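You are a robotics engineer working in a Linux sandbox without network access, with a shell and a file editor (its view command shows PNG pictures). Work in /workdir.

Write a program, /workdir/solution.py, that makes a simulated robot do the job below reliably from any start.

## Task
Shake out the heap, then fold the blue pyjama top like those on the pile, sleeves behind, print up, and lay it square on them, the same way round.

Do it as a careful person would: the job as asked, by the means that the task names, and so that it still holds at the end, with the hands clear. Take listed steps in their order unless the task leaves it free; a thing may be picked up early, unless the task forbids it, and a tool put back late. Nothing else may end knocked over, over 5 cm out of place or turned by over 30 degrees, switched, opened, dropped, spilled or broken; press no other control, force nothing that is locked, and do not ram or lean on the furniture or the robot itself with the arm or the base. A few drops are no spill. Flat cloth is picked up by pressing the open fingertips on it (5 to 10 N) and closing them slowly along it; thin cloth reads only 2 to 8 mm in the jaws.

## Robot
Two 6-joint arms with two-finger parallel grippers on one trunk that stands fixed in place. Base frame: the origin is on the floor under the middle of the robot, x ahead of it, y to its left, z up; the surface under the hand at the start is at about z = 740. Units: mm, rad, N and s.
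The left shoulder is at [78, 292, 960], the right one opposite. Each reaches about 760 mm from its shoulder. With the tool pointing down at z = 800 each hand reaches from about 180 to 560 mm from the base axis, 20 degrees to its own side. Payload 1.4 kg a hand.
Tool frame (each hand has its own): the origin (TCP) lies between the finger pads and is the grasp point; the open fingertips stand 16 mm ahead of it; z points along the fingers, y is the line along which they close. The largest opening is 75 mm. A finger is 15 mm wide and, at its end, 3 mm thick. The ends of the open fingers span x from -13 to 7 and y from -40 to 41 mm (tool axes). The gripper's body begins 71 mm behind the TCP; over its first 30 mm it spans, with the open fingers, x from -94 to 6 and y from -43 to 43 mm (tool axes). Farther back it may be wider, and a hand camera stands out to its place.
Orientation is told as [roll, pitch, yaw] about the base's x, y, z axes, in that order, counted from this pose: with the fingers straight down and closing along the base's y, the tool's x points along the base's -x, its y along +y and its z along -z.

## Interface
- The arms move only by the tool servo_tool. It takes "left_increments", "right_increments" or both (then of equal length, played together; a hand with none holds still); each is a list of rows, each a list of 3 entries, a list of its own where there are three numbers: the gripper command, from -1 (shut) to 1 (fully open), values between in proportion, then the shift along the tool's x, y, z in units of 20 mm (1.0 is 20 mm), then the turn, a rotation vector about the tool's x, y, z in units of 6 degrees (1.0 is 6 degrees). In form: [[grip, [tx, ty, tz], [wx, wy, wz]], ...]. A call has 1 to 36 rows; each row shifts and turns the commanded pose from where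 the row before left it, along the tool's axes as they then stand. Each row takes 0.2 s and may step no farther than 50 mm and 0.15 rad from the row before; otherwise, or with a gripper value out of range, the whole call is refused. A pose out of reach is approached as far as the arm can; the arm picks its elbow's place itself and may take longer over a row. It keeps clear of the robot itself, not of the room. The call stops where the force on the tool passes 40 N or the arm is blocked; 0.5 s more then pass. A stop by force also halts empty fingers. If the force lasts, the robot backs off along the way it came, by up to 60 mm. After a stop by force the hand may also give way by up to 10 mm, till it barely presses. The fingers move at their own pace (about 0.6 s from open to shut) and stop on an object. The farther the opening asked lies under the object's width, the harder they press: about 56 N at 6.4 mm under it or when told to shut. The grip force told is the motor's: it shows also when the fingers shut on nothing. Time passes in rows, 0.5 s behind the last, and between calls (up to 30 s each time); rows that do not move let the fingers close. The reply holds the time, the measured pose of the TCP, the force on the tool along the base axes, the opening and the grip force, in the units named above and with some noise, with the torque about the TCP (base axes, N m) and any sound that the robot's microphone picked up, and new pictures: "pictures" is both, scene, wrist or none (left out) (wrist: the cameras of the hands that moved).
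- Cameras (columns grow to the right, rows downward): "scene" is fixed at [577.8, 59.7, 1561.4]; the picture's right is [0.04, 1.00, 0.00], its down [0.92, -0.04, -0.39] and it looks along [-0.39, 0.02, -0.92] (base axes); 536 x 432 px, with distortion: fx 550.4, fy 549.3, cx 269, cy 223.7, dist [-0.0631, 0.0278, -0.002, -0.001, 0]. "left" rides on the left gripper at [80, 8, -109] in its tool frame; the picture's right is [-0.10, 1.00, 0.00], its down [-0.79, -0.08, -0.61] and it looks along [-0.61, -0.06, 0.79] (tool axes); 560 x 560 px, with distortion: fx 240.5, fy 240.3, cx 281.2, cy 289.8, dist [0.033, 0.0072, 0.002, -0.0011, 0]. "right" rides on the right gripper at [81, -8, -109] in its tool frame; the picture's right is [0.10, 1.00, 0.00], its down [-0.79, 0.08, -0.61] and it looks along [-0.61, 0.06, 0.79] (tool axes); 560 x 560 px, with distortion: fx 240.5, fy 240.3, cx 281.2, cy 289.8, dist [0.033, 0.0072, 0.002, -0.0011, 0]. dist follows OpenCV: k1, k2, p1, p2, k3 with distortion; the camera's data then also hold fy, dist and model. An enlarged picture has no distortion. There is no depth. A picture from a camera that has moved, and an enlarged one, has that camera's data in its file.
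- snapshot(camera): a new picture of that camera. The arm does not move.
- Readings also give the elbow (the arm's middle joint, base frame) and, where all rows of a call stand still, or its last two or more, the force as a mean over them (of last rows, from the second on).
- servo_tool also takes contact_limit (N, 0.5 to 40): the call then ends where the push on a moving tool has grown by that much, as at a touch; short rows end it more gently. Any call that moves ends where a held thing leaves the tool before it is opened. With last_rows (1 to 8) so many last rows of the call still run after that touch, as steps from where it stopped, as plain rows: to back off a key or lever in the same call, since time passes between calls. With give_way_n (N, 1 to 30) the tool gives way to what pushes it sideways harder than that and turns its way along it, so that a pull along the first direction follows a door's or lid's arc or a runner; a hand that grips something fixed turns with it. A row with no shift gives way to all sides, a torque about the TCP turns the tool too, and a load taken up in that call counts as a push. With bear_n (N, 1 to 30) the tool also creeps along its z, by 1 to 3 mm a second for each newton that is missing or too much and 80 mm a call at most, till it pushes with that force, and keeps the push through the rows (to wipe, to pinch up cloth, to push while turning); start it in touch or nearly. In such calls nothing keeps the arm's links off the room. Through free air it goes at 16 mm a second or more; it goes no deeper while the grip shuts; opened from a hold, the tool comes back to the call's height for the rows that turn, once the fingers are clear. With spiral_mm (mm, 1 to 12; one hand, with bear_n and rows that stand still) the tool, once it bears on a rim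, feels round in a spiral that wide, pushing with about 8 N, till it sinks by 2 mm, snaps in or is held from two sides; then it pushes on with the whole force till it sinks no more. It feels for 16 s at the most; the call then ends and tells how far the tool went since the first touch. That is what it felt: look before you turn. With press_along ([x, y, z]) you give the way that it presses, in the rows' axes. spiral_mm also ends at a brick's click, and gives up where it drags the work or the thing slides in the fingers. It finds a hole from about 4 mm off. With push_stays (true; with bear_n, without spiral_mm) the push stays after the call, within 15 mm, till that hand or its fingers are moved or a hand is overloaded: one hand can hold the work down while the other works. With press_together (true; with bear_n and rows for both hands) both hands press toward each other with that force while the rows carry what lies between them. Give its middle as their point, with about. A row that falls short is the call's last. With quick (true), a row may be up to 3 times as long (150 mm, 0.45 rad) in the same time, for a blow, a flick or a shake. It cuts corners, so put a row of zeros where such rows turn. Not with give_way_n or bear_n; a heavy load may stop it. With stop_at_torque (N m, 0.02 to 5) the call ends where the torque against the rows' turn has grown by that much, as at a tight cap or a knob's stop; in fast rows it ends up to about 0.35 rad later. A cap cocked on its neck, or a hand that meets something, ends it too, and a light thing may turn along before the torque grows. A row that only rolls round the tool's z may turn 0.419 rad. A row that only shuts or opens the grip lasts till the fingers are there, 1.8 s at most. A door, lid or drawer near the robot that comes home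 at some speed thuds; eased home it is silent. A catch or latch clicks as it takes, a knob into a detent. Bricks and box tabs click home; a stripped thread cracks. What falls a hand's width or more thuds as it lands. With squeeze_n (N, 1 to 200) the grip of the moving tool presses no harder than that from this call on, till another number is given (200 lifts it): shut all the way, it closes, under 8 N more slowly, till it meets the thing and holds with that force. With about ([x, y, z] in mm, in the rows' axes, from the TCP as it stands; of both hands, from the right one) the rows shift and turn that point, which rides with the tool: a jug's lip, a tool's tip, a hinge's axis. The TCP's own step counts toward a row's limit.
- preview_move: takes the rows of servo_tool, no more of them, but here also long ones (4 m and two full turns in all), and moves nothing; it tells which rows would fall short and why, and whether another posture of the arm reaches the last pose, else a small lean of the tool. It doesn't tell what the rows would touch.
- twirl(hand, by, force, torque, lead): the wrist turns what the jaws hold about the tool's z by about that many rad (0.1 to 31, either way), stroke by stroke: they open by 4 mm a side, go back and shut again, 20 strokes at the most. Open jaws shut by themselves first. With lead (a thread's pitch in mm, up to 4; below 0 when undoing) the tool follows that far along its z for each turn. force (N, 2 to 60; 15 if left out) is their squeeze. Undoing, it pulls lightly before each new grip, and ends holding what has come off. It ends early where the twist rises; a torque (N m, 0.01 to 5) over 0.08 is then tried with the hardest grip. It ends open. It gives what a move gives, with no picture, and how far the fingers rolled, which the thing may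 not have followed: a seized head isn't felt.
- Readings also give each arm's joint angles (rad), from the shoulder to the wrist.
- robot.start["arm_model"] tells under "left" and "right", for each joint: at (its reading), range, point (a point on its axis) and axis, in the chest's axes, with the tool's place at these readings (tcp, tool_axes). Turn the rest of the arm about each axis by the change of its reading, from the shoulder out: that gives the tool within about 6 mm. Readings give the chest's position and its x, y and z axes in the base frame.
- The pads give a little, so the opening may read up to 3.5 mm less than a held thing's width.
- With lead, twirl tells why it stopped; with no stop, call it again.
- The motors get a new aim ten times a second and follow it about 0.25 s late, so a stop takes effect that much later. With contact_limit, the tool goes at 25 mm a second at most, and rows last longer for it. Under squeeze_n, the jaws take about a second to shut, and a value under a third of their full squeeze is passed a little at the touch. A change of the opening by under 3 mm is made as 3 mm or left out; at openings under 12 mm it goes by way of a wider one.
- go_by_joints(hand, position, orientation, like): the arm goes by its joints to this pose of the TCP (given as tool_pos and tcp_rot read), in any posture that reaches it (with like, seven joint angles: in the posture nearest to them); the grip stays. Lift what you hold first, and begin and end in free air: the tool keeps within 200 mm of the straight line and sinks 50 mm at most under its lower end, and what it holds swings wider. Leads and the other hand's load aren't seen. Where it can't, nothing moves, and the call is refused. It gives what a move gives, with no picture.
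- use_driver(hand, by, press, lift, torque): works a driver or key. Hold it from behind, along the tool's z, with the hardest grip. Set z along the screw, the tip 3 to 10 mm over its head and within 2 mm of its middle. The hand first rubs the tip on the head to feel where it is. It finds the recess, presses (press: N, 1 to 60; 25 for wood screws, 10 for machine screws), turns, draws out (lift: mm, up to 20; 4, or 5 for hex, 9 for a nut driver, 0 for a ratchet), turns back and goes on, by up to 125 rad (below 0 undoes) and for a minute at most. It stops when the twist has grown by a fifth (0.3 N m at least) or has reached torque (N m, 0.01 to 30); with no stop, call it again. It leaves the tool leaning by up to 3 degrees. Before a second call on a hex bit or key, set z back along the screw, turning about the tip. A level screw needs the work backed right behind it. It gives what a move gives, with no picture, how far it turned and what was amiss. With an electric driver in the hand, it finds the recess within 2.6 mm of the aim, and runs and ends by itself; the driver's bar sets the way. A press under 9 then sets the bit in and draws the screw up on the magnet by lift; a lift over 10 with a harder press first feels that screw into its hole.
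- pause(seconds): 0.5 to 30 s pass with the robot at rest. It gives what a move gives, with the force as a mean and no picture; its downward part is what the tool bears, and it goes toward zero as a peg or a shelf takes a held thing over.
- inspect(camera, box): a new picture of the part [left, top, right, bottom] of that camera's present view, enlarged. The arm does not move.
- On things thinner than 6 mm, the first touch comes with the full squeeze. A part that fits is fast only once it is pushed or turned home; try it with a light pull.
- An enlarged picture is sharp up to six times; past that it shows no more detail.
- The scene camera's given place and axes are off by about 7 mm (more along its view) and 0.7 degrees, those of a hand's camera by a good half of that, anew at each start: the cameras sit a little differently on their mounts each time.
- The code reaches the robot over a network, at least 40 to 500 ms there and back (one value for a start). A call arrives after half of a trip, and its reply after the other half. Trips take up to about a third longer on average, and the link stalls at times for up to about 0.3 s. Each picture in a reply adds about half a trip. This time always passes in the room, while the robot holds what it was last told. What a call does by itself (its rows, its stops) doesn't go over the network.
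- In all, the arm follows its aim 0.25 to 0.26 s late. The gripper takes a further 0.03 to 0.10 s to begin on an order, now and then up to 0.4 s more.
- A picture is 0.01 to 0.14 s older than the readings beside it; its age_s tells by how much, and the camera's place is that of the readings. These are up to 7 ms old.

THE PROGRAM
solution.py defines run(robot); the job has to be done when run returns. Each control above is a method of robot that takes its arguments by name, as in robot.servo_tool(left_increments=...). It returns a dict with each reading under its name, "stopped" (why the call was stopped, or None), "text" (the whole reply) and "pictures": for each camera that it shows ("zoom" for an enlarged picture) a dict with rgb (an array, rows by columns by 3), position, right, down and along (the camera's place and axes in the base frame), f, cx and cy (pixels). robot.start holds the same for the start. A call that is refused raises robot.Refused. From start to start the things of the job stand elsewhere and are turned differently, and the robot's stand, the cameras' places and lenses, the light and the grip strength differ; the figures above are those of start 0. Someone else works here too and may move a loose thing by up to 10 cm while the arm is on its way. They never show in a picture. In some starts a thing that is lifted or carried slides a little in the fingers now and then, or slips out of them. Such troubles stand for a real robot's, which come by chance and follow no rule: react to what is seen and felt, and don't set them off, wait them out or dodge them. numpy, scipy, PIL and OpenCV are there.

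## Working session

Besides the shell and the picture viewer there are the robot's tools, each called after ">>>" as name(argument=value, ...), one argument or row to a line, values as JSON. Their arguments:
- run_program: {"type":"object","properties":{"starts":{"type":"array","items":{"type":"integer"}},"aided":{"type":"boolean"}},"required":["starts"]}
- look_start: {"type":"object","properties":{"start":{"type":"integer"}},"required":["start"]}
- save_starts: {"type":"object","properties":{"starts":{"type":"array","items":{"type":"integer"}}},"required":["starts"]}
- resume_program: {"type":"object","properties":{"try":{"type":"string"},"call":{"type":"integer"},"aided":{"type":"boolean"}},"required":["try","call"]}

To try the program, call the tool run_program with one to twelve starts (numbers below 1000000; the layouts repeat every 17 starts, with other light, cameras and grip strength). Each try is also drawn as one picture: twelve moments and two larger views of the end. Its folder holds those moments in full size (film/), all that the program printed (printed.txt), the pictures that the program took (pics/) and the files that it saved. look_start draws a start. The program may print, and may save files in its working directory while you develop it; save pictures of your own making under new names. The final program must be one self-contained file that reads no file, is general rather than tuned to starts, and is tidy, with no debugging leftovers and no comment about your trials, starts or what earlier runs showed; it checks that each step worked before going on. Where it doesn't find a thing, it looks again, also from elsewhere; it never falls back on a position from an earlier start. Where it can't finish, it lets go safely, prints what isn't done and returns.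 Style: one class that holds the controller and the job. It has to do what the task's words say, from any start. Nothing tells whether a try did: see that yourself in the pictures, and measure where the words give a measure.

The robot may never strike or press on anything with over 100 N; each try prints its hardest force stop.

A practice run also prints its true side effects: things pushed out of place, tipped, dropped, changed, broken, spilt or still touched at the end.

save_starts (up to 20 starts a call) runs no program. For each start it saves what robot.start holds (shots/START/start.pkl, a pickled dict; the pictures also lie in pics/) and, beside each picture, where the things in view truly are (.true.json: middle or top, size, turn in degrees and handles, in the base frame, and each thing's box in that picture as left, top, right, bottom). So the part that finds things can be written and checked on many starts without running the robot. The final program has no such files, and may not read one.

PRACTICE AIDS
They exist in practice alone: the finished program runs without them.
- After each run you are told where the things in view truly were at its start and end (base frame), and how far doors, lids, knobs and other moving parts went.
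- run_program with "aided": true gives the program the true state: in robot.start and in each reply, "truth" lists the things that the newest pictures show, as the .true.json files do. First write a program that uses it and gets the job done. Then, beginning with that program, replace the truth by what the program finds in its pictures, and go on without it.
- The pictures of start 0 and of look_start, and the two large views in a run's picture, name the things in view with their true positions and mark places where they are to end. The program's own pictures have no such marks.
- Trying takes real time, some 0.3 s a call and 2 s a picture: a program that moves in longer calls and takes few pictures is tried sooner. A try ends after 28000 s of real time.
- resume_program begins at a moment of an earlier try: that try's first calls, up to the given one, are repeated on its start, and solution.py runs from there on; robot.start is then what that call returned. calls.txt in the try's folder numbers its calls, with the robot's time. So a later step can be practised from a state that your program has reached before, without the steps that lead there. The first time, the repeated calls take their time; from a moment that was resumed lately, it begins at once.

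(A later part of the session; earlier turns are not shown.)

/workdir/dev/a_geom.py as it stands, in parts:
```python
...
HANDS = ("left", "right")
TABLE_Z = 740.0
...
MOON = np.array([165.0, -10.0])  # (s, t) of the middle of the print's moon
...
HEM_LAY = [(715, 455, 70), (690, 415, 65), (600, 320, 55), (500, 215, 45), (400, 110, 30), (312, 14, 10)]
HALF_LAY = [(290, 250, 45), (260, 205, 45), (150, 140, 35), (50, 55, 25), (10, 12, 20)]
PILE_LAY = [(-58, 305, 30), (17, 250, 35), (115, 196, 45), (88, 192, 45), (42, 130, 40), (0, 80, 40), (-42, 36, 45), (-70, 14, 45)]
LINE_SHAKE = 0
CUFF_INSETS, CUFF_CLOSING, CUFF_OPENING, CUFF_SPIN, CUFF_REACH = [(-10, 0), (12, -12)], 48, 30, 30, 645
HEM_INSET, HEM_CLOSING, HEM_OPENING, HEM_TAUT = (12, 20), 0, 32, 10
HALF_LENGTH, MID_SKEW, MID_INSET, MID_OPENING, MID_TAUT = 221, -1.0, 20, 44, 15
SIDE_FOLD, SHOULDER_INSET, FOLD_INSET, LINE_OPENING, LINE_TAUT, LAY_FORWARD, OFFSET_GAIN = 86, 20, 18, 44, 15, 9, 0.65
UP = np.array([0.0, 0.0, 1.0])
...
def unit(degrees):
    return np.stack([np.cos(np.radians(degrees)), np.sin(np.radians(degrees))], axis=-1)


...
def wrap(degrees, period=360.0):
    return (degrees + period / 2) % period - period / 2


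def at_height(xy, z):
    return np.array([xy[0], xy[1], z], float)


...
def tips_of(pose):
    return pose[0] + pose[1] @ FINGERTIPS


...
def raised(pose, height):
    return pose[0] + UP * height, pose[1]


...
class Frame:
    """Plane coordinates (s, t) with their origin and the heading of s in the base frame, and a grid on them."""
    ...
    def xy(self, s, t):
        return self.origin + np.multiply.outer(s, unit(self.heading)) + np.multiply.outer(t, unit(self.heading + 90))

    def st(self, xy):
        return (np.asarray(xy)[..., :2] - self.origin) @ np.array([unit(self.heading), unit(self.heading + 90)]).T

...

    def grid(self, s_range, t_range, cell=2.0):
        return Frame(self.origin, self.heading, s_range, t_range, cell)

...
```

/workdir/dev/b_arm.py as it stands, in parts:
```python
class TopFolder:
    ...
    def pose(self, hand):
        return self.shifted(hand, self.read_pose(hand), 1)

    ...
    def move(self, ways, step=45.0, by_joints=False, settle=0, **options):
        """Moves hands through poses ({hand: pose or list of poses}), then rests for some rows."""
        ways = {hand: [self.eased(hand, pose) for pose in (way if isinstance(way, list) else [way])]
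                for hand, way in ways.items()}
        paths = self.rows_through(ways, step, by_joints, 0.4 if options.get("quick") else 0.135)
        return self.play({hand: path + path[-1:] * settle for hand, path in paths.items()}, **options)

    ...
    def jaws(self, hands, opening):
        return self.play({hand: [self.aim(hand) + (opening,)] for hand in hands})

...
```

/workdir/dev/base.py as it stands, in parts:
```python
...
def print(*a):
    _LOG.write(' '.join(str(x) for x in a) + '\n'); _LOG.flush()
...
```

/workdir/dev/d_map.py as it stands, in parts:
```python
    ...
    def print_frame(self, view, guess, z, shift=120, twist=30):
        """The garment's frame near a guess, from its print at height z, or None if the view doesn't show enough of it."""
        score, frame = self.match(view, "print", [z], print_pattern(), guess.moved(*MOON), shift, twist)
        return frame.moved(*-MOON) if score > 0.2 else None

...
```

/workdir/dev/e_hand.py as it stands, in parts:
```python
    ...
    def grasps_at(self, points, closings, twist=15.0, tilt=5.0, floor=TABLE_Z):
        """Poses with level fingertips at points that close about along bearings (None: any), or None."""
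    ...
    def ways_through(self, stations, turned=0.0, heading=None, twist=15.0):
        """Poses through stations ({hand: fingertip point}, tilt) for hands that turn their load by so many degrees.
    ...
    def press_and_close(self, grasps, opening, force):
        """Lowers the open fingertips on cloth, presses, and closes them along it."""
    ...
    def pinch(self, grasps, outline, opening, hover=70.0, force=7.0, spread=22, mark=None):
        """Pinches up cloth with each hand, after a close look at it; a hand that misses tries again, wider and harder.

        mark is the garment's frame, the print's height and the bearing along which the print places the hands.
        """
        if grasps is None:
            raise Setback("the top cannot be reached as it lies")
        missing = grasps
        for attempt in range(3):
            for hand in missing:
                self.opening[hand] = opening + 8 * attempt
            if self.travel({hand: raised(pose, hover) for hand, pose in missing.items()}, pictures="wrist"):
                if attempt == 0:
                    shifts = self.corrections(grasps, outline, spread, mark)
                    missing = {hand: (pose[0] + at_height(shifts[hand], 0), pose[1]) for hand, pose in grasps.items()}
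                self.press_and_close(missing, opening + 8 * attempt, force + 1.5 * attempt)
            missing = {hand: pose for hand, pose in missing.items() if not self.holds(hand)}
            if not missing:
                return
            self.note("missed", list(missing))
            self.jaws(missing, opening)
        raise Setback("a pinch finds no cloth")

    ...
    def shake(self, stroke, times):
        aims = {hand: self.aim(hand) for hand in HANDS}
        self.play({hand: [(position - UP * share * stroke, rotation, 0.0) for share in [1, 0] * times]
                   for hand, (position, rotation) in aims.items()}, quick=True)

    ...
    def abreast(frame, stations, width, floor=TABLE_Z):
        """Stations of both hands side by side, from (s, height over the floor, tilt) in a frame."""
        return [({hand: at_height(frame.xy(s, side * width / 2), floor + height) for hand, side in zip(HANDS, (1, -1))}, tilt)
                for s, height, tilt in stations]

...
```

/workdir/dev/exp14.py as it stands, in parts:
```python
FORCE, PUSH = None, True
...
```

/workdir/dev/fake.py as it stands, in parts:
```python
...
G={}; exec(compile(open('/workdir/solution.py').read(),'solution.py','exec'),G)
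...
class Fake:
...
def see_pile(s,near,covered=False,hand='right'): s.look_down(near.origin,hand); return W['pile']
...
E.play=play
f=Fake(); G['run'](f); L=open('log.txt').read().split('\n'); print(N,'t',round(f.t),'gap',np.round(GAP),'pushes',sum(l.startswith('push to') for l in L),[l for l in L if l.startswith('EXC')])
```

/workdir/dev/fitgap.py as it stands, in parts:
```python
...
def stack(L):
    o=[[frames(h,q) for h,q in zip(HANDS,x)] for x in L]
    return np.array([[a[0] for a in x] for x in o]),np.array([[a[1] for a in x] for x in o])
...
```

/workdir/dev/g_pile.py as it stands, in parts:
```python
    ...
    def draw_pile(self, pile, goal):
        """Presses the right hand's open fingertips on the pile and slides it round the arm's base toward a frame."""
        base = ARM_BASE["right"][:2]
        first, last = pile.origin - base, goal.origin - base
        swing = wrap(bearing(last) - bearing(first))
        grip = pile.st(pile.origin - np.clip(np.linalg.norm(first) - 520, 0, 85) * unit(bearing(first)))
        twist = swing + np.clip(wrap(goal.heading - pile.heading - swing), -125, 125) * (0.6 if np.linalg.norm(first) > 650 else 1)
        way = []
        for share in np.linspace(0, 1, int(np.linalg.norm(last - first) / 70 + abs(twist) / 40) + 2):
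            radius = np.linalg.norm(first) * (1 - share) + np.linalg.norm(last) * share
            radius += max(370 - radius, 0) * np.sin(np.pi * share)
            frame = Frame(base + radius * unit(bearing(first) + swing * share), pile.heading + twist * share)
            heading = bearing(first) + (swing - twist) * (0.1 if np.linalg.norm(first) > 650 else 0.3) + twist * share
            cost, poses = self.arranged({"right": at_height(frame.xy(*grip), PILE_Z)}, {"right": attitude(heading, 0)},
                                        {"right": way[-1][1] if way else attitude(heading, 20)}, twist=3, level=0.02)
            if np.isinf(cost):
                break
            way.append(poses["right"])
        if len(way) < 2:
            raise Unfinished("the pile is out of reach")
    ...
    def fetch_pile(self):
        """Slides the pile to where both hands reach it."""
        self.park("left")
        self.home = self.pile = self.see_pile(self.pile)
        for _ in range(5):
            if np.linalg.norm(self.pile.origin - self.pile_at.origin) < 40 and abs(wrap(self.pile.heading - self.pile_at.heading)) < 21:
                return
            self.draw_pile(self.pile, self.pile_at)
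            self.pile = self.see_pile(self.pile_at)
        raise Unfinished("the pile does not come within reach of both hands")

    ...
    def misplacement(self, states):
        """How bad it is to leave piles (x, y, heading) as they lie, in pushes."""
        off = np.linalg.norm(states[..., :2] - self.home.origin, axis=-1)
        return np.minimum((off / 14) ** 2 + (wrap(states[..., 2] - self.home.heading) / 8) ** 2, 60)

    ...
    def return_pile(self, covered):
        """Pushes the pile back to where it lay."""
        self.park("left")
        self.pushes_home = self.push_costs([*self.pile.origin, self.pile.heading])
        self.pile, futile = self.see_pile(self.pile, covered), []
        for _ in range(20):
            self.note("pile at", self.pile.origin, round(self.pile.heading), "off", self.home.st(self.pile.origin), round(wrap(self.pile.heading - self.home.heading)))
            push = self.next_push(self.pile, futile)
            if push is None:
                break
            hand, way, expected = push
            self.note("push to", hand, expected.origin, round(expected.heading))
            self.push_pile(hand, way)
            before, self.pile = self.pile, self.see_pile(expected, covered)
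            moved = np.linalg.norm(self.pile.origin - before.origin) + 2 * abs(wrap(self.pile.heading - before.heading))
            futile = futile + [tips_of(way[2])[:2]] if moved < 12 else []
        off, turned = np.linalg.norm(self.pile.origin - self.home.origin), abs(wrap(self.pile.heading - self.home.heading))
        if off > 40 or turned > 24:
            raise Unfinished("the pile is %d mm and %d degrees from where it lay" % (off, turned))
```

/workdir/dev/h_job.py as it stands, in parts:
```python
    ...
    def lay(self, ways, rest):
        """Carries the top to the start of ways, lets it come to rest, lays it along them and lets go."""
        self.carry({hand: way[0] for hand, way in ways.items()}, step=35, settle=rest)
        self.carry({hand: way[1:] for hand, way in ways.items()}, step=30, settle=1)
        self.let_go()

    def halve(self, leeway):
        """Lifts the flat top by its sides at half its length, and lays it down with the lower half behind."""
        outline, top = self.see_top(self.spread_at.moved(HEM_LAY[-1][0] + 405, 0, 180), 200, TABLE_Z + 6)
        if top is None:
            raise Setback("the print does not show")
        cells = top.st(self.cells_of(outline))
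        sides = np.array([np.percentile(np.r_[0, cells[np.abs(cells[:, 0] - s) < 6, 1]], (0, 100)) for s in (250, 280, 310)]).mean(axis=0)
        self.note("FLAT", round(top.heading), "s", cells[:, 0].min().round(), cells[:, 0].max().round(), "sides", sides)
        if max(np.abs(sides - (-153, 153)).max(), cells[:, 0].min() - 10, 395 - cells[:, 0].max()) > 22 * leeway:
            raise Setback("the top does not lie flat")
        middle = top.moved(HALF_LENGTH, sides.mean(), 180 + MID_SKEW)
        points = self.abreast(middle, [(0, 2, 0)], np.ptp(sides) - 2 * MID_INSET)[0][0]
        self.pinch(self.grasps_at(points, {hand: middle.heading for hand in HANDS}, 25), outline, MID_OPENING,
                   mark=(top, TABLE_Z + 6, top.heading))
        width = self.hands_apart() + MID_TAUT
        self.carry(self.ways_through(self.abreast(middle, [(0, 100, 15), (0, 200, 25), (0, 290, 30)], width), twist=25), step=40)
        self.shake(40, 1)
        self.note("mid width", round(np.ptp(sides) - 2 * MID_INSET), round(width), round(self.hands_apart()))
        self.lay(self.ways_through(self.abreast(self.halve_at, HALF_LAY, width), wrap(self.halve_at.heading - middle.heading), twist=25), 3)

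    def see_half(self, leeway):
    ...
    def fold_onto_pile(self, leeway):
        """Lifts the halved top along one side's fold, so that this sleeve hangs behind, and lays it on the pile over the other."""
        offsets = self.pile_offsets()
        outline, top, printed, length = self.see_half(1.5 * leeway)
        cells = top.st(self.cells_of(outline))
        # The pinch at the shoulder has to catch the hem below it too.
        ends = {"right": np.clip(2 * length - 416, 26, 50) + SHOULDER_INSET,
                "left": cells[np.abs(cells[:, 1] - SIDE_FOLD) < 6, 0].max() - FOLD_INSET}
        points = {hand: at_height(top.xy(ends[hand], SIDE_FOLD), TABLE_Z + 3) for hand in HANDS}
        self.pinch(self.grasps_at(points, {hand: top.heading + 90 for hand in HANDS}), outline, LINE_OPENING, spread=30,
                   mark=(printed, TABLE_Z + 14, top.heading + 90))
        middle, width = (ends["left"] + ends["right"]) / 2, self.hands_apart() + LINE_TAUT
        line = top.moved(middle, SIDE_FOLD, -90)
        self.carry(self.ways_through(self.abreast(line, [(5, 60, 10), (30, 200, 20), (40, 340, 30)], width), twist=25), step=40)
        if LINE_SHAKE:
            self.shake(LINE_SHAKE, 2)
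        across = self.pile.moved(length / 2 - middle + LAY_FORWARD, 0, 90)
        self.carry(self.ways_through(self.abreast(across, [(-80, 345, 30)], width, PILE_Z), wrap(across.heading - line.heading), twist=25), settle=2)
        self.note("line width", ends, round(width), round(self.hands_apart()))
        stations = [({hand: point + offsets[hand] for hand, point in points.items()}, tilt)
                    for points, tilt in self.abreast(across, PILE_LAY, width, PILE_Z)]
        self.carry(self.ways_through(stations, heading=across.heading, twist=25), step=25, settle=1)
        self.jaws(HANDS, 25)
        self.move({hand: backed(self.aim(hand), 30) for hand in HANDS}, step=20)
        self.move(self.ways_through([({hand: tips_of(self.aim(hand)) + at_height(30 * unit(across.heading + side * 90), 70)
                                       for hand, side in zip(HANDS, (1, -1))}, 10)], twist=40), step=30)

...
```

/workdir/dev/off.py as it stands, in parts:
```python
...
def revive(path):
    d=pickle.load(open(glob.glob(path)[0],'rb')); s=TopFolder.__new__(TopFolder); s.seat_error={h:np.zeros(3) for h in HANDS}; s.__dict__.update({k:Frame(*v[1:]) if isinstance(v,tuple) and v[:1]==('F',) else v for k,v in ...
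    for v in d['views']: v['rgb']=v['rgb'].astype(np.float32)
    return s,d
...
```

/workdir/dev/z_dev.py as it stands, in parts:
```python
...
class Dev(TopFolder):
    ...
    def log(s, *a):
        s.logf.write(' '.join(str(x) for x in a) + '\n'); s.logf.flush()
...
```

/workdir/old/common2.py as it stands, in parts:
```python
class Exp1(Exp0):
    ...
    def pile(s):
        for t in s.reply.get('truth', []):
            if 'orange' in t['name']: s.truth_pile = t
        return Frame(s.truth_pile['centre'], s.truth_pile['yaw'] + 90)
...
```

```bash
cd /workdir && grep -A30 "push to right \[ 475.4" runs/029_start5/log.txt | cut -c1-150; echo; grep -A13 "push to right \[ 417. " runs/029_start4/log.txt | cut -c1-150;  grep -A7 "push to right \[ 360.9" runs/029_start2/log.txt | cut -c1-450; cat tmp/trk2.py
```

```text
push to right [ 475.4 -494. ] -16
t 287.3 real 1164  | r [ 587 -252  857] e[ 0  1 12] F[-3 -2  1] g0.0
t 289.3 real 1165  | r [ 585 -252  765] e[ 3  2 11] F[-2  0  2] g0.0
t 290.5 real 1166  | r [ 584 -273  762] e[1 3 6] F[-6 -1  0] g0.0
t 291.6 real 1169  | r [ 582 -295  764] e[2 5 5] F[-1  0  1] g0.0
t 292.8 real 1178  | r [ 571 -322  761] e[ 8 13  8] F[3 4 5] g0.0
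t 294.2 real 1192  | r [ 558 -356  760] e[17 22 11] F[6 4 4] g0.0
t 295.6 real 1208  | r [ 544 -393  759] e[20 19 15] F[12  3  3] g0.0
t 297.0 real 1220  | r [ 529 -424  756] e[24 17 18] F[11  4  5] g0.0
t 297.9 real 1225  | r [ 527 -424  755] e[25 16 19] F[8 3 6] g0.0
heights [1, 1, 2, 2, 4, 7, 8, 8]
t 299.7 real 1233  | r [ 554 -385  874] e[ -2   3 -10] F[-6 -1 -3] g0.0
t 301.9 real 1236  | r [ 407 -462 1034] e[ 1  1 -4] F[ 2  0 -1] g74.9
pile score 0.76 575
PILE right true [ 500. -508.] -14.0 seen [-13.9  15.7] 2 green [-5.8  2.7] 3.0
score corners [[96, -77], [90, 100], [-120, 91], [-111, -74]] neck [94. 30.] top 822.0 own [[86, 35], [65, -14], [16, 31], [-25, -11]]
pile at [ 490.3 -489.4] -12 off [113.8 207.5] -3
push to right [ 394.8 -600.5] -33
t 305.7 real 1240  | r [ 578 -363  857] e[-4  1  6] F[-7  0 -1] g0.0
t 307.6 real 1241  | r [ 576 -363  766] e[ 3  0 10] F[-13   0   1] g0.0
t 308.8 real 1243  | r [ 570 -384  764] e[2 6 6] F[-9  1  0] g0.0
t 310.0 real 1246  | r [ 564 -402  763] e[4 5 5] F[-5  1  2] g0.0
t 311.2 real 1254  | r [ 549 -425  763] e[12 11  8] F[5 2 1] g0.0
t 312.4 real 1265  | r [ 533 -449  761] e[20 14 11] F[-2  2  1] g0.0
t 313.5 real 1275  | r [ 515 -475  760] e[26 16 14] F[8 2 5] g0.0
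t 314.9 real 1285  | r [ 496 -500  757] e[28 13 18] F[-8  6  8] g0.0
t 316.1 real 1294  | r [ 489 -524  764] e[23 13 13] F[9 1 3] g0.0
t 317.3 real 1301  | r [ 475 -547  764] e[23 12 13] F[13  0  4] g0.0
t 318.3 real 1305  | r [ 475 -546  764] e[23 11 12] F[4 2 4] g0.0
heights [0, 2, 0, 3, 4, 7, 8, 10, 10, 9]
t 320.1 real 1312  | r [ 505 -514  876] e[-3  3 -9] F[ 0  0 -2] g0.0

push to right [ 417.  -420.5] -89
t 246.4 real 1026  | r [ 471 -103  856] e[-3  1  5] F[-6 -4  1] g0.0
t 248.2 real 1027  | r [ 469 -104  765] e[0 3 5] F[-10  -7   1] g0.0
t 249.2 real 1027  | r [ 475 -127  767] e[2 7 4] F[2 2 1] g0.0
t 250.2 real 1028  | r [ 480 -145  772] e[ -7   2 -11] F[-3  0 -1] g0.0
t 251.2 real 1034  | r [ 475 -176  776] e[-2  6 -9] F[12  7 -2] g0.0
t 252.4 real 1042  | r [ 468 -209  776] e[ 1  9 -4] F[5 5 0] g0.0
t 253.6 real 1051  | r [ 460 -242  774] e[ 3 11  1] F[3 4 1] g0.0
t 254.8 real 1062  | r [ 451 -276  771] e[ 9 13  5] F[6 5 2] g0.0
t 256.1 real 1073  | r [ 442 -310  768] e[13 15  8] F[6 5 4] g0.0
t 256.8 real 1076  | r [ 438 -311  764] e[16 16 11] F[6 6 6] g0.0
heights [-4, 4, -5, 0, 5, 7, 8, 8, 8]
t 258.6 real 1079  | r [ 451 -272  874] e[-1 -1 -8] F[ 2  1 -3] g0.0
t 260.8 real 1082  | r [ 375 -406 1024] e[ 2 -1 -6] F[-2  0 -3] g74.9
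push to right [ 360.9 -411.1] -102
t 252.4 real 1022  | r [ 488 -117  856] e[-2  0  7] F[-9 -5 -1] g0.0
t 254.3 real 1024  | r [ 486 -118  765] e[ 2  3 10] F[ 0 -1  3] g0.0
t 255.4 real 1024  | r [ 486 -140  763] e[1 4 6] F[-13  -7   2] g0.0
t 256.6 real 1026  | r [ 484 -160  763] e[1 6 5] F[-7 -3  2] g0.0
t 257.8 real 1032 ['stopped in row 2 (right hand): the force on the tool passed its limit at 40 N (the readings are from after the stop); the commanded pose is now the measured one'] | r [ 478 -183  770] e[  0  14 -10] F[-8 -3  1] g0.0
heights [1, 3, 1, -8, -8, -8, -8, -8, -8, -8]
t 259.4 real 1038  | r [ 479 -148  859] e[  1  -1 -11] F[14  7  0] g0.0
exec(open('/workdir/dev/off.py').read())
for dname in sorted(glob.glob(f'runs/{sys.argv[1]}_start*')):
    fs=sorted(glob.glob(dname+'/*_push.pkl')); prev=None; print(dname)
    for f in fs:
        d=pickle.load(open(f,'rb')); T=d['truth']; o,b=T['orange'],T['blue']; O=Frame(o['centre'],o['yaw']+90); pts=O.st(np.array([b['neck'],b['centre']]+b['own_corners'][2:])); tr=d['state']['track']
        p=d['state'].get('last_push')
        if prev is not None and p is not None:
            a,bb,c,e,R=p
            print('  first',prevO.st(bb).round(),'end',O.st(e).round(),'z %.0f len %.0f'%(e[2],np.linalg.norm(e-bb)),'turn %.0f'%wrap(O.heading-prevO.heading),'shift',(pts-prev).round().astype(int).tolist(),'***' if np.abs((pts-prev).mean(0)).max()>3.5 else '')
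        prev,prevO=pts,O
print(T['blue'])
```

```bash
cd /workdir && grep -E "LAYOUT" runs/029_start9/log.txt; grep -n -A70 "^HALF L" runs/029_start9/log.txt | cut -c1-170 | tail -66; cat tmp/laymap.py
```

```text
LAYOUT (array([ 750., -248.]), 49) (array([545.,  95.]), -6) (array([500., 246.]), -44) (array([525., -75.]), -47) [922, 206, -217, 1085]
73:HALF L 215 skew 0.9 packet [   0. -208.] [218. 193.] body 0.0
74-t 161.4 real 775  | l [ 290  300 1090] e[-2 -1  2] F[ 1 -1  2] g25.9
75-t 164.1 real 778  | r [ 535 -264 1068] e[-4 -1  4] F[-5  1 -2] g26.5
76-pile score 0.8 644
77-PILE right true [ 772. -237.] 48.0 seen [-23.    9.3] 2 green [0.2 4.2] -2.0
78-t 168.7 real 786  | r [ 654 -256  849] e[-4  1  2] F[-6  0  0] g74.9
79-t 169.9 real 787  | r [ 655 -256  804] e[-1  2  6] F[-10   0   0] g74.9
80-t 171.5 real 790  | r [ 655 -256  757] e[14  1 34] F[-1  0  7] g74.9
81-t 175.7 real 798  | r [463 -13 756] e[ 41 -11  40] F[ 6 -2 12] g74.9
82-t 176.9 real 801  | r [435  -1 756] e[43 -5 41] F[ 7 -2 14] g74.7
83-t 178.7 real 804  | r [478  -6 867] e[  1  -4 -11] F[ 3  1 -1] g74.9
84-t 181.3 real 808  | r [ 442 -115 1038] e[ 1  2 -6] F[5 4 3] g74.9
85-pile score 0.91 647
86-PILE right true [555. -91.] -13.0 seen [-18.6  -8.7] 0 green [-6.5  1.6] -3.0
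87-t 185.7 real 815  | r [530 -99 849] e[-1  0  4] F[-12  -4  -1] g74.9
88-t 186.9 real 816  | r [530 -98 804] e[-2  0  5] F[1 0 2] g74.9
89-t 188.6 real 819  | r [530 -98 758] e[ 3  3 36] F[ 4  2 12] g74.7
90-t 190.6 real 824  | r [519 -75 758] e[ 7 -6 35] F[-9 -6 10] g74.5
91-t 191.6 real 827  | r [516 -66 758] e[ 10 -12  36] F[-7 -7  9] g74.3
92-t 193.2 real 830  | r [525 -78 864] e[ -1  -4 -12] F[-5 -3 -2] g74.9
93-t 195.0 real 833  | r [ 442 -115 1038] e[ 3 -2 -5] F[10  5  5] g74.9
94-pile score 0.91 641
95-PILE right true [563. -75.] -24.0 seen [-16.4  -9.6] -1 green [-2.4  5.5] -4.0
96-t 199.0 real 840  | r [527 -86 849] e[-2  0  3] F[-6 -2 -2] g74.9
97-t 200.2 real 842  | r [527 -86 804] e[-1  1  4] F[-7 -2  0] g74.9
98-t 201.8 real 845  | r [527 -86 759] e[ 2  4 34] F[ 5  4 12] g74.7
99-t 203.2 real 849  | r [507 -76 758] e[ 9 -7 36] F[ 9  0 11] g74.3
100-t 204.2 real 851  | r [501 -66 758] e[ 14 -16  36] F[ 6 -3 12] g74.3
101-t 205.8 real 854  | r [514 -82 864] e[ -1  -4 -10] F[-5 -3 -3] g74.9
102-t 207.6 real 858  | r [ 442 -115 1038] e[ 4 -2 -5] F[4 2 3] g74.9
103-pile score 0.92 637
104-PILE right true [563. -74.] -25.0 seen [-16.   -9.7] -1 green [-2.1  4.5] -3.0
105-t 212.0 real 864  | r [527 -85 849] e[-4  1  4] F[-7 -3 -1] g74.9
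106-t 213.2 real 865  | r [527 -85 804] e[0 2 5] F[1 2 1] g74.9
107-t 214.8 real 868  | r [527 -85 757] e[ 3  3 36] F[ 6  3 12] g74.7
108-t 216.2 real 872  | r [507 -77 757] e[10 -7 37] F[ 3 -3 11] g74.5
109-t 217.2 real 874  | r [500 -66 757] e[ 15 -16  36] F[ 6 -3 12] g74.3
110-t 218.8 real 876  | r [514 -82 863] e[ 1 -4 -9] F[-7 -4 -2] g74.9
111-t 220.6 real 879  | r [ 442 -115 1038] e[ 5 -1 -3] F[4 2 2] g74.9
112-pile score 0.91 642
113-PILE right true [563. -74.] -25.0 seen [-17.6 -10.1] -1 green [-2.1  4.5] -3.0
114-t 225.1 real 885  | r [526 -84 849] e[-2  1  3] F[-5 -1  1] g74.9
115-t 226.3 real 886  | r [527 -84 804] e[-2  1  5] F[-3 -1  0] g74.9
116-t 227.9 real 889  | r [527 -84 758] e[ 4  4 35] F[ 3  2 10] g74.9
117-t 229.3 real 891  | r [508 -77 757] e[ 9 -6 36] F[-7 -6 10] g74.5
118-t 230.3 real 893  | r [502 -67 757] e[ 14 -14  37] F[ 4 -4 11] g74.3
119-t 231.9 real 896  | r [516 -81 864] e[ -1  -4 -11] F[-3 -2 -2] g74.9
120-t 233.7 real 900  | r [ 442 -115 1038] e[ 3  0 -5] F[9 4 6] g74.9
121-pile score 0.91 652
122-PILE right true [563. -74.] -25.0 seen [-16.9  -9.2] 0 green [-2.5  5.4] -3.0
123-EXC Unfinished('the pile does not come within reach of both hands') [('run', 1405), ('work', 1339), ('fetch_pile', 1009)]
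exec(open('/workdir/dev/off.py').read())
LY=pickle.load(open('tmp/layouts.pkl','rb')); ims=[]
for k in eval(sys.argv[1]):
    s,d=revive(f'tmp/sv{k}.pkl'); s.table=LY[k]['table']; h=LY[k]['home']; s.home=Frame(h,h[2]); s.plan_layout()
    box=(-300,1000,-1100,600); res=3; im=mosaic(s,d['views'],box,res).copy(); P=plane(box,res,740)
    im[np.abs(s.on_table(P[...,:2]))<3]=(255,0,0); im[np.abs(off_platform(P[...,:2]))<2]=(0,0,0)
    for hnd in HANDS: im[np.abs(np.linalg.norm(P[...,:2]-ARM_BASE[hnd][:2],axis=2)-640)<1.5]=(120,120,120)
    def poly(F,pts,c): cv2.polylines(im,[np.array([px(F.xy(*p),box,res) for p in pts])],True,c,1)
    shirt=[(0,53),(50,155),(110,230),(180,200),(175,155),(430,155)]; shirt=shirt+[(a,-b) for a,b in shirt[::-1]]
    poly(s.spread_at.moved(HEM_LAY[-1][0]+420,0,180),shirt,(0,0,255)); poly(s.halve_at.moved(228,0,180),[(min(a,220),b) for a,b in shirt],(0,160,160)); poly(s.spread_at,[(345,250),(345,-250),(630,-155),(630,155)],(160,0,160))
    for F in (s.home,s.pile_at): poly(F,[(114,94),(130,0),(114,-94),(-114,-94),(-114,94)],(200,100,0))
    ims.append(label(im,str(k)))
save('tmp/a.png',grid(ims,3))
```

```bash
cd /workdir && cp -r dev tmp/dev_029 && python3 - <<'EOF'
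import re
def sub(path, old, new, count=1):
    s=open(path).read(); assert old in s, (path, old); open(path,'w').write(s.replace(old,new,count))
A='dev/a_geom.py'
sub(A,"""HALF_LAY = [(290, 250, 45), (260, 205, 45), (150, 140, 35), (50, 55, 25), (10, 12, 20)]
PILE_LAY = [(-58, 305, 30), (17, 250, 35), (115, 196, 45), (88, 192, 45), (42, 130, 40), (0, 80, 40), (-42, 36, 45), (-70, 14, 45)]
LINE_SHAKE = 0
""","""HALF_LAY = [(290, 250, 35), (260, 205, 35), (150, 140, 35), (50, 55, 35), (10, 12, 40)]
PILE_LAY = [(-67, 311, 30), (8, 256, 35), (106, 202, 45), (79, 198, 45), (33, 132, 40), (-9, 80, 40), (-51, 36, 45), (-79, 14, 45)]
LINE_GAP, LINE_FORCE = 4.0, 8.0
""")
sub(A,"HEM_INSET, HEM_CLOSING, HEM_OPENING, HEM_TAUT = (12, 20)","HEM_INSET, HEM_CLOSING, HEM_OPENING, HEM_TAUT = (4, 20)")
sub(A,"86, 20, 18, 44, 15, 9, 0.65","86, 20, 18, 44, 15, 18, 0.65")
H='dev/h_job.py'
sub(H,"""        self.lay(self.ways_through(self.abreast(self.halve_at, HALF_LAY, width), wrap(self.halve_at.heading - middle.heading), twist=25), 3)""",
"""        self.lay(self.ways_through(self.abreast(self.halve_at, HALF_LAY, width), wrap(self.halve_at.heading - middle.heading),
                                   self.halve_at.heading, twist=25), 3)""")
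sub(H,"""        if LINE_SHAKE:
            self.shake(LINE_SHAKE, 2)
""","")
sub(H,"""        self.pinch(self.grasps_at(points, {hand: top.heading + 90 for hand in HANDS}), outline, LINE_OPENING, spread=30,
                   mark=(printed, TABLE_Z + 14, top.heading + 90))
""","""        grasps = self.pinch(self.grasps_at(points, {hand: top.heading + 90 for hand in HANDS}), outline, LINE_OPENING,
                            force=LINE_FORCE, spread=30, mark=(printed, TABLE_Z + 14, top.heading + 90))
        for inward in (12, 24):
            if self.reply["right_finger_gap"] > LINE_GAP:
                break
            self.note("thin", self.reply["right_finger_gap"])
            self.jaws(["right"], LINE_OPENING)
            self.move({"right": raised(self.pose("right"), 30)})
            self.press_and_close({"right": (grasps["right"][0] + at_height(inward * unit(top.heading), 0), grasps["right"][1])},
                                 LINE_OPENING, LINE_FORCE + 1)
            ends["right"] += 12
""")
E='dev/e_hand.py'
sub(E,"""                    missing = {hand: (pose[0] + at_height(shifts[hand], 0), pose[1]) for hand, pose in grasps.items()}
""","""                    missing = grasps = {hand: (pose[0] + at_height(shifts[hand], 0), pose[1]) for hand, pose in grasps.items()}
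""")
sub(E,"""            if not missing:
                return
""","""            if not missing:
                return grasps
""")
P='dev/g_pile.py'
sub(P,"""        way = []
        for share in np.linspace(0, 1, int(np.linalg.norm(last - first) / 70 + abs(twist) / 40) + 2):
            radius = np.linalg.norm(first) * (1 - share) + np.linalg.norm(last) * share
            radius += max(370 - radius, 0) * np.sin(np.pi * share)
""","""        # The pile turns along only while it slides, so a short way goes by a detour.
        way, detour = [], np.clip(40 + 1.5 * abs(twist) - np.linalg.norm(last - first) / 2, 0, 70)
        for share in np.linspace(0, 1, int(np.linalg.norm(last - first) / 70 + abs(twist) / 40 + detour / 30) + 2):
            radius = np.linalg.norm(first) * (1 - share) + np.linalg.norm(last) * share
            radius += (max(radius - detour, 370) - radius) * np.sin(np.pi * share)
""")
sub(P,"""        for _ in range(5):
            if np.linalg.norm(self.pile.origin - self.pile_at.origin) < 40 and abs(wrap(self.pile.heading - self.pile_at.heading)) < 21:
                return
            self.draw_pile(self.pile, self.pile_at)
            self.pile = self.see_pile(self.pile_at)
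        raise""","""        for leeway in (1.0, 1.0, 1.0, 1.3, 1.6):
            self.draw_pile(self.pile, self.pile_at)
            self.pile = self.see_pile(self.pile_at)
            off, turned = self.pile_at.offset_of(self.pile)
            if off < 40 * leeway and turned < 20 * leeway:
                return
        raise""")
sub(A,"""    def grid(self, s_range""","""    def offset_of(self, other):
        \"\"\"How far another frame lies from this one, and by how many degrees it is turned.\"\"\"
        return np.linalg.norm(other.origin - self.origin), abs(wrap(other.heading - self.heading))

    def grid(self, s_range""")
sub(P,"""        self.pile, futile = self.see_pile(self.pile, covered), []
""","""        # A top that overhangs the pile makes it seem shifted, by as much wherever it lies.
        seen, futile = self.see_pile(self.pile, covered), []
        seeming = np.clip([*seen.st(self.pile.origin), wrap(self.pile.heading - seen.heading)], (-20, -20, -5), (20, 20, 5))
        self.pile = seen.moved(*seeming)
""")
sub(P,"""            before, self.pile = self.pile, self.see_pile(expected, covered)
            moved = np.linalg.norm(self.pile.origin - before.origin) + 2 * abs(wrap(self.pile.heading - before.heading))
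            futile = futile + [tips_of(way[2])[:2]] if moved < 12 else []
        off, turned = np.linalg.norm(self.pile.origin - self.home.origin), abs(wrap(self.pile.heading - self.home.heading))
""","""            before, self.pile = self.pile, self.see_pile(expected, covered).moved(*seeming)
            futile = futile + [tips_of(way[2])[:2]] if np.dot(before.offset_of(self.pile), (1, 2)) < 12 else []
        off, turned = self.home.offset_of(self.pile)
""")
sub(P,"np.minimum((off / 14) ** 2","np.minimum((off / 12) ** 2")
open('dev/exp15.py','w').write('''PUSH = False
class Exp(Dev):
    def return_pile(s, covered):
        if PUSH or not covered: super().return_pile(covered)
T20 = dict(HALF_LAY=[(290, 250, 35), (260, 205, 35), (150, 140, 30), (50, 55, 25), (10, 12, 20)])
DRAG = dict(HALF_LAY=[(290, 250, 35), (275, 190, 35), (180, 160, 35), (100, 105, 35), (45, 50, 40), (10, 12, 45)])
M34 = dict(MID_OPENING=34)
VAR = {0: {}, 2: {}, 3: dict(M34), 4: dict(DRAG), 5: dict(T20), 6: dict(DRAG, **M34), 8: dict(T20, **M34), 9: {}, 10: dict(DRAG), 12: dict(M34), 13: dict(DRAG, **M34), 16: {}}
''')
EOF
cat dev/mk.sh; bash dev/mk.sh exp15; export OMP_NUM_THREADS=1; (for n in 0 9 16; do python3 dev/fake.py $n; done) & (for n in 2 4; do python3 dev/fake.py $n; done); wait
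```

```text
#!/bin/bash
cd /workdir; cat dev/[a-y]_*.py dev/z_dev.py dev/$1.py > solution.py; python3 -c "import ast;ast.parse(open('solution.py').read())"
0 t 139 gap [ 15. 113.] pushes 0 []
2 t 150 gap [ 21. 123.] pushes 0 []
9 t 152 gap [ 29. 135.] pushes 0 []
4 t 139 gap [ 25. 114.] pushes 0 []
16 t 145 gap [24. 65.] pushes 0 []
```

```bash
cd /workdir && cat > tmp/poses.py <<'EOF'
import sys,re
src=open('/workdir/dev/fake.py').read().replace("f=Fake(); G['run'](f)","""
owt=E.ways_through
def wt(s,stations,*a,**k):
    import inspect
    r=owt(s,stations,*a,**k)
    if inspect.stack()[1].function in sys.argv[2].split(','):
        print(inspect.stack()[1].function, 't',round(f.t))
        for i in range(len(stations)):
            print('  ',*['%s %s tilt %2.0f to %4.0f close %4.0f slope %3.0f |'%(h[0],G['tips_of'](w[i]).round(),np.degrees(np.arccos(-w[i][1][2,2])),G['bearing'](w[i][1][:,2]),G['bearing'](w[i][1][:,1]),np.degrees(np.arcsin(w[i][1][2,1]))) for h,w in r.items()], round(G['gap_between']({h:w[i] for h,w in r.items()})) if len(r)==2 else '')
    return r
E.ways_through=wt
f=Fake(); G['run'](f)""")
exec(src)
EOF
OMP_NUM_THREADS=1 python3 tmp/poses.py 0 halve,fold_onto_pile; grep LAYOUT tmp/dry_start0/log.txt;  OMP_NUM_THREADS=1 python3 tmp/poses.py 2 halve; grep LAYOUT tmp/dry_start2/log.txt
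```

```text
halve t 59
   l [498. 131. 841.] tilt 12 to  -28 close    4 slope  10 | r [ 494. -151.  841.] tilt 12 to   26 close  174 slope -10 | 103
   l [498. 131. 942.] tilt 21 to  -25 close    6 slope  18 | r [ 494. -151.  942.] tilt 21 to   23 close  172 slope -18 | 123
   l [ 498.  131. 1032.] tilt 26 to  -25 close    7 slope  22 | r [ 494. -151. 1032.] tilt 26 to   23 close  171 slope -22 | 136
halve t 63
   l [747.  63. 991.] tilt 61 to  -37 close  -45 slope  60 | r [515. -99. 993.] tilt 36 to  -26 close  119 slope -31 | 62
   l [730.  87. 945.] tilt 51 to  -42 close  -45 slope  51 | r [498. -75. 947.] tilt 33 to  -31 close  117 slope -29 | 45
   l [666. 178. 881.] tilt 42 to  -49 close  -34 slope  41 | r [435.  15. 882.] tilt 29 to  -29 close  114 slope -24 | 54
   l [609. 260. 796.] tilt 41 to  -41 close  -26 slope  40 | r [377.  97. 799.] tilt 34 to  -24 close  101 slope -21 | 56
   l [586. 292. 753.] tilt 35 to  -33 close  -24 slope  35 | r [355. 130. 756.] tilt 32 to  -16 close  109 slope -20 | 60
fold_onto_pile t 116
   l [402. 167. 803.] tilt 22 to  -44 close   38 slope   3 | r [491.  41. 803.] tilt 20 to   93 close -164 slope  -5 | 44
   l [423. 181. 944.] tilt 25 to  -38 close   39 slope   6 | r [511.  55. 943.] tilt 29 to   63 close -164 slope -20 | 45
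   l [ 431.  187. 1084.] tilt 30 to  -27 close   42 slope  11 | r [ 519.   61. 1082.] tilt 45 to   46 close -164 slope -41 | 45
fold_onto_pile t 119
   l [ 341. -220. 1135.] tilt 60 to  -62 close   29 slope  -2 | r [ 402. -361. 1128.] tilt 30 to   21 close -168 slope -29 | 74
fold_onto_pile t 122
   l [ 353. -214. 1100.] tilt 57 to  -42 close   40 slope  13 | r [ 414. -356. 1094.] tilt 27 to   24 close -169 slope -26 | 65
   l [ 421. -184. 1045.] tilt 52 to  -35 close   41 slope  16 | r [ 483. -326. 1039.] tilt 28 to   25 close -170 slope -27 | 55
   l [ 511. -145.  990.] tilt 50 to  -33 close   42 slope  17 | r [ 573. -286.  985.] tilt 29 to   25 close -170 slope -28 | 50
   l [ 486. -156.  986.] tilt 51 to  -24 close   44 slope  25 | r [ 548. -297.  981.] tilt 34 to   28 close -172 slope -33 | 45
   l [ 444. -174.  919.] tilt 44 to  -22 close   40 slope  24 | r [ 506. -316.  916.] tilt 36 to   38 close -172 slope -32 | 45
   l [ 406. -191.  866.] tilt 40 to  -20 close   36 slope  26 | r [ 467. -332.  865.] tilt 38 to   46 close -172 slope -32 | 45
   l [ 367. -208.  822.] tilt 43 to  -13 close   36 slope  32 | r [ 429. -349.  822.] tilt 38 to   49 close -178 slope -28 | 45
   l [ 342. -219.  800.] tilt 33 to  -26 close   32 slope  19 | r [ 403. -361.  800.] tilt 38 to   48 close  178 slope -27 | 44
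fold_onto_pile t 130
   l [ 315. -185.  900.] tilt 23 to  -58 close   30 slope   1 | r [ 403. -402.  894.] tilt  9 to    3 close  177 slope  -9 | 65
0 t 139 gap [ 15. 113.] pushes 0 []
LAYOUT (array([ 519., -519.]), -4) (array([500., -10.]), 0) (array([530., 126.]), -55) (array([ 450., -270.]), -66) [906, 400, -236, 896]
halve t 63
   l [502. 117. 841.] tilt 12 to  -29 close    3 slope  10 | r [ 490. -166.  841.] tilt 12 to   24 close  173 slope -10 | 104
   l [502. 117. 942.] tilt 21 to  -27 close    4 slope  18 | r [ 490. -166.  942.] tilt 21 to   21 close  171 slope -18 | 123
   l [ 502.  117. 1032.] tilt 26 to  -26 close    6 slope  22 | r [ 490. -166. 1032.] tilt 26 to   21 close  170 slope -22 | 136
halve t 66
   l [708. -36. 991.] tilt 65 to  -51 close  -38 slope  64 | r [ 460. -171.  991.] tilt 24 to  -34 close  130 slope -23 | 90
   l [694.  -9. 945.] tilt 54 to  -54 close  -48 slope  54 | r [ 446. -145.  946.] tilt 26 to  -44 close  122 slope -25 | 52
   l [641.  87. 881.] tilt 41 to  -58 close  -42 slope  40 | r [393. -48. 881.] tilt 27 to  -47 close  110 slope -25 | 50
   l [594. 175. 796.] tilt 37 to  -48 close  -36 slope  36 | r [345.  39. 796.] tilt 28 to  -53 close  109 slope -27 | 48
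   l [574. 210. 753.] tilt 33 to  -45 close  -32 slope  33 | r [326.  75. 754.] tilt 30 to  -43 close  106 slope -27 | 68
2 t 150 gap [ 21. 123.] pushes 0 []
LAYOUT (array([  49., -592.]), -72) (array([500., -25.]), -1) (array([500.,  51.]), -61) (array([ 435., -255.]), -80) [825, 594, -116, 712]
```

```bash
cd /workdir && cat dev/off.py; cat > tmp/mk.py <<'EOF'
exec(open('/workdir/dev/off.py').read())
import re
for dname in sorted(glob.glob('runs/029_start*')):
    L=open(dname+'/log.txt').read().split('\n'); marks=[l for l in L if l.startswith('mark')]
    for name,z,ms in (('flat',746,marks[-4:-2]),('hem',754,marks[-2:])):
        f=sorted(glob.glob(dname+f'/*_{name}.pkl'))[-1]; s,d=revive(f); F=Frame(*d['frame'])
        print(dname[-7:],name,[ (lambda P:P and (P.xy(*MOON)-F.xy(*MOON)).round().tolist())(s.print_frame(v,F,z)) for v in d['views']],ms)
EOF
OMP_NUM_THREADS=1 python3 tmp/mk.py
```

```text
import sys, glob, pickle, time, os; sys.path.insert(0,'/workdir/dev')
from vis import grid, label, save
src=''.join(open(f).read() for f in sorted(glob.glob('/workdir/dev/[a-y]_*.py'))); exec(compile(src,'core','exec'))
np.set_printoptions(precision=1, suppress=True, linewidth=200)
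def revive(path):
    d=pickle.load(open(glob.glob(path)[0],'rb')); s=TopFolder.__new__(TopFolder); s.seat_error={h:np.zeros(3) for h in HANDS}; s.__dict__.update({k:Frame(*v[1:]) if isinstance(v,tuple) and v[:1]==('F',) else v for k,v in d['state'].items()}); s.note=lambda *a:None
    for v in d['views']: v['rgb']=v['rgb'].astype(np.float32)
    return s,d
def plane(box,res,z):
    X,Y=np.meshgrid(np.arange(box[1],box[0],-res),np.arange(box[3],box[2],-res),indexing='ij'); return np.stack([X,Y,np.full(X.shape,z)],-1).astype(float)
def mosaic(s,views,box,res,z=740):
    P=plane(box,res,z); acc=np.zeros(P.shape); W=np.zeros(P.shape[:2])
    for v in views:
        u,w=s.project(v,P); im=cv2.remap(v['rgb'],u,w,cv2.INTER_LINEAR)*190
        ok=cv2.erode(((v['rgb'].max(-1)>0.36)|(v['rgb'].max(-1)>1.5*v['rgb'].min(-1)+0.02)).astype(np.uint8),np.ones((5,5)))
        ok=cv2.remap(ok,u,w,cv2.INTER_NEAREST)*1e9/np.linalg.norm(P-v['position'],axis=-1)**3
        acc+=im*ok[...,None]; W+=ok
    return (acc/np.maximum(W,1e-6)[...,None]).clip(0,255).astype(np.uint8)

def u8(v): return (v['rgb']*190).clip(0,255).astype(np.uint8)
def top(s,v,box,res,z=742): return cv2.remap(u8(v),*s.project(v,plane(box,res,z)),cv2.INTER_LINEAR)
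def px(p,box,res): return (int(round((box[3]-p[1])/res)),int(round((box[1]-p[0])/res)))
_start0 flat [[9.0, 5.0], [-9.0, -5.0]] ['mark [7.4 1.4] -0.2', 'mark [-8.6 -5.3] -0.1']
_start0 hem [[8.0, 5.0], [-8.0, -5.0]] ['mark [2.7 1.1] -1.1', 'mark [-7.1 -2.9] 2.6']
start11 flat [[-9.0, 0.0], [9.0, -0.0]] ['mark [-12.9   2.5] 0.7', 'mark [ 7.9 -5.2] -0.5']
start11 hem [[-9.0, 5.0], [9.0, -5.0]] ['mark [-14.    2.1] 0.2', 'mark [18.2 -7.1] 0.4']
start12 flat [[-7.0, 1.0], [7.0, -1.0]] ['mark [-8.1 -0.1] -0.4']
start12 hem [[-5.0, 2.0], [5.0, -2.0]] ['mark [-12.6  -3.4] 1.2', 'mark [2.9 1.2] -3.1']
start14 flat [[-3.0, 2.0], [3.0, -2.0]] ['mark [-4.9  2.6] -0.4']
start14 hem [[-10.0, 1.0], [10.0, -0.0]] ['mark [-9.7  0.5] -0.5', 'mark [3.8 2.2] 1.3']
start15 flat [[13.0, 7.0], [-13.0, -7.0]] ['mark [12.4  7.9] 0.4']
start15 hem [[13.0, 2.0], [-12.0, -1.0]] ['mark [-13.3  -0.2] 1.0', 'mark [11.4 -0.1] 1.9']
_start2 flat [[-1.0, -2.0], [1.0, 3.0]] ['mark [-1.9 -4.7] -0.6']
_start2 hem [[-3.0, -0.0], [3.0, 0.0]] ['mark [-6.3 -3.6] 0.2', 'mark [ 1.6 -0.9] 0.4']
_start3 flat [[-6.0, 6.0], [6.0, -6.0]] ['mark [-4.1  6.4] -0.5']
_start3 hem [[-5.0, 7.0], [5.0, -8.0]] ['mark [-8.8  6.7] -0.0', 'mark [ 4.5 -6.5] -0.4']
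_start4 flat [[1.0, 3.0], [-1.0, -3.0]] ['mark [0.8 3.3] -0.4']
_start4 hem [[-3.0, 7.0], [3.0, -7.0]] ['mark [-7.8  1.1] -0.6', 'mark [ 9.8 -6.7] -0.1']
_start5 flat [[-5.0, 2.0], [5.0, -2.0]] ['mark [-3.8 -4.7] -0.2']
_start5 hem [[-6.0, 6.0], [6.0, -6.0]] ['mark [-9.3  3.1] -0.1', 'mark [ 6.1 -0.3] -0.1']
_start6 flat [[-1.0, 1.0], [1.0, -1.0]] ['mark [0.4 0.3] -0.5', 'mark [-0.7 -0.5] 0.0']
_start6 hem [[0.0, 1.0], [0.0, -1.0]] ['mark [-7.1 -2.2] -0.6', 'mark [0.4 1.3] 2.8']
_start7 flat [[-1.0, -2.0], [1.0, 1.0]] ['mark [-1.1 -0.9] -0.5']
_start7 hem [[-4.0, 0.0], [4.0, -0.0]] ['mark [-5.6 -1.4] -1.3', 'mark [ 2.4 -0.7] 1.7']
_start9 flat [[1.0, 3.0], [-1.0, -3.0]] []
_start9 hem [[-0.0, 4.0], [0.0, -4.0]] ['mark [2.4 6.3] 1.2', 'mark [-6.7  5.1] -0.3']
```

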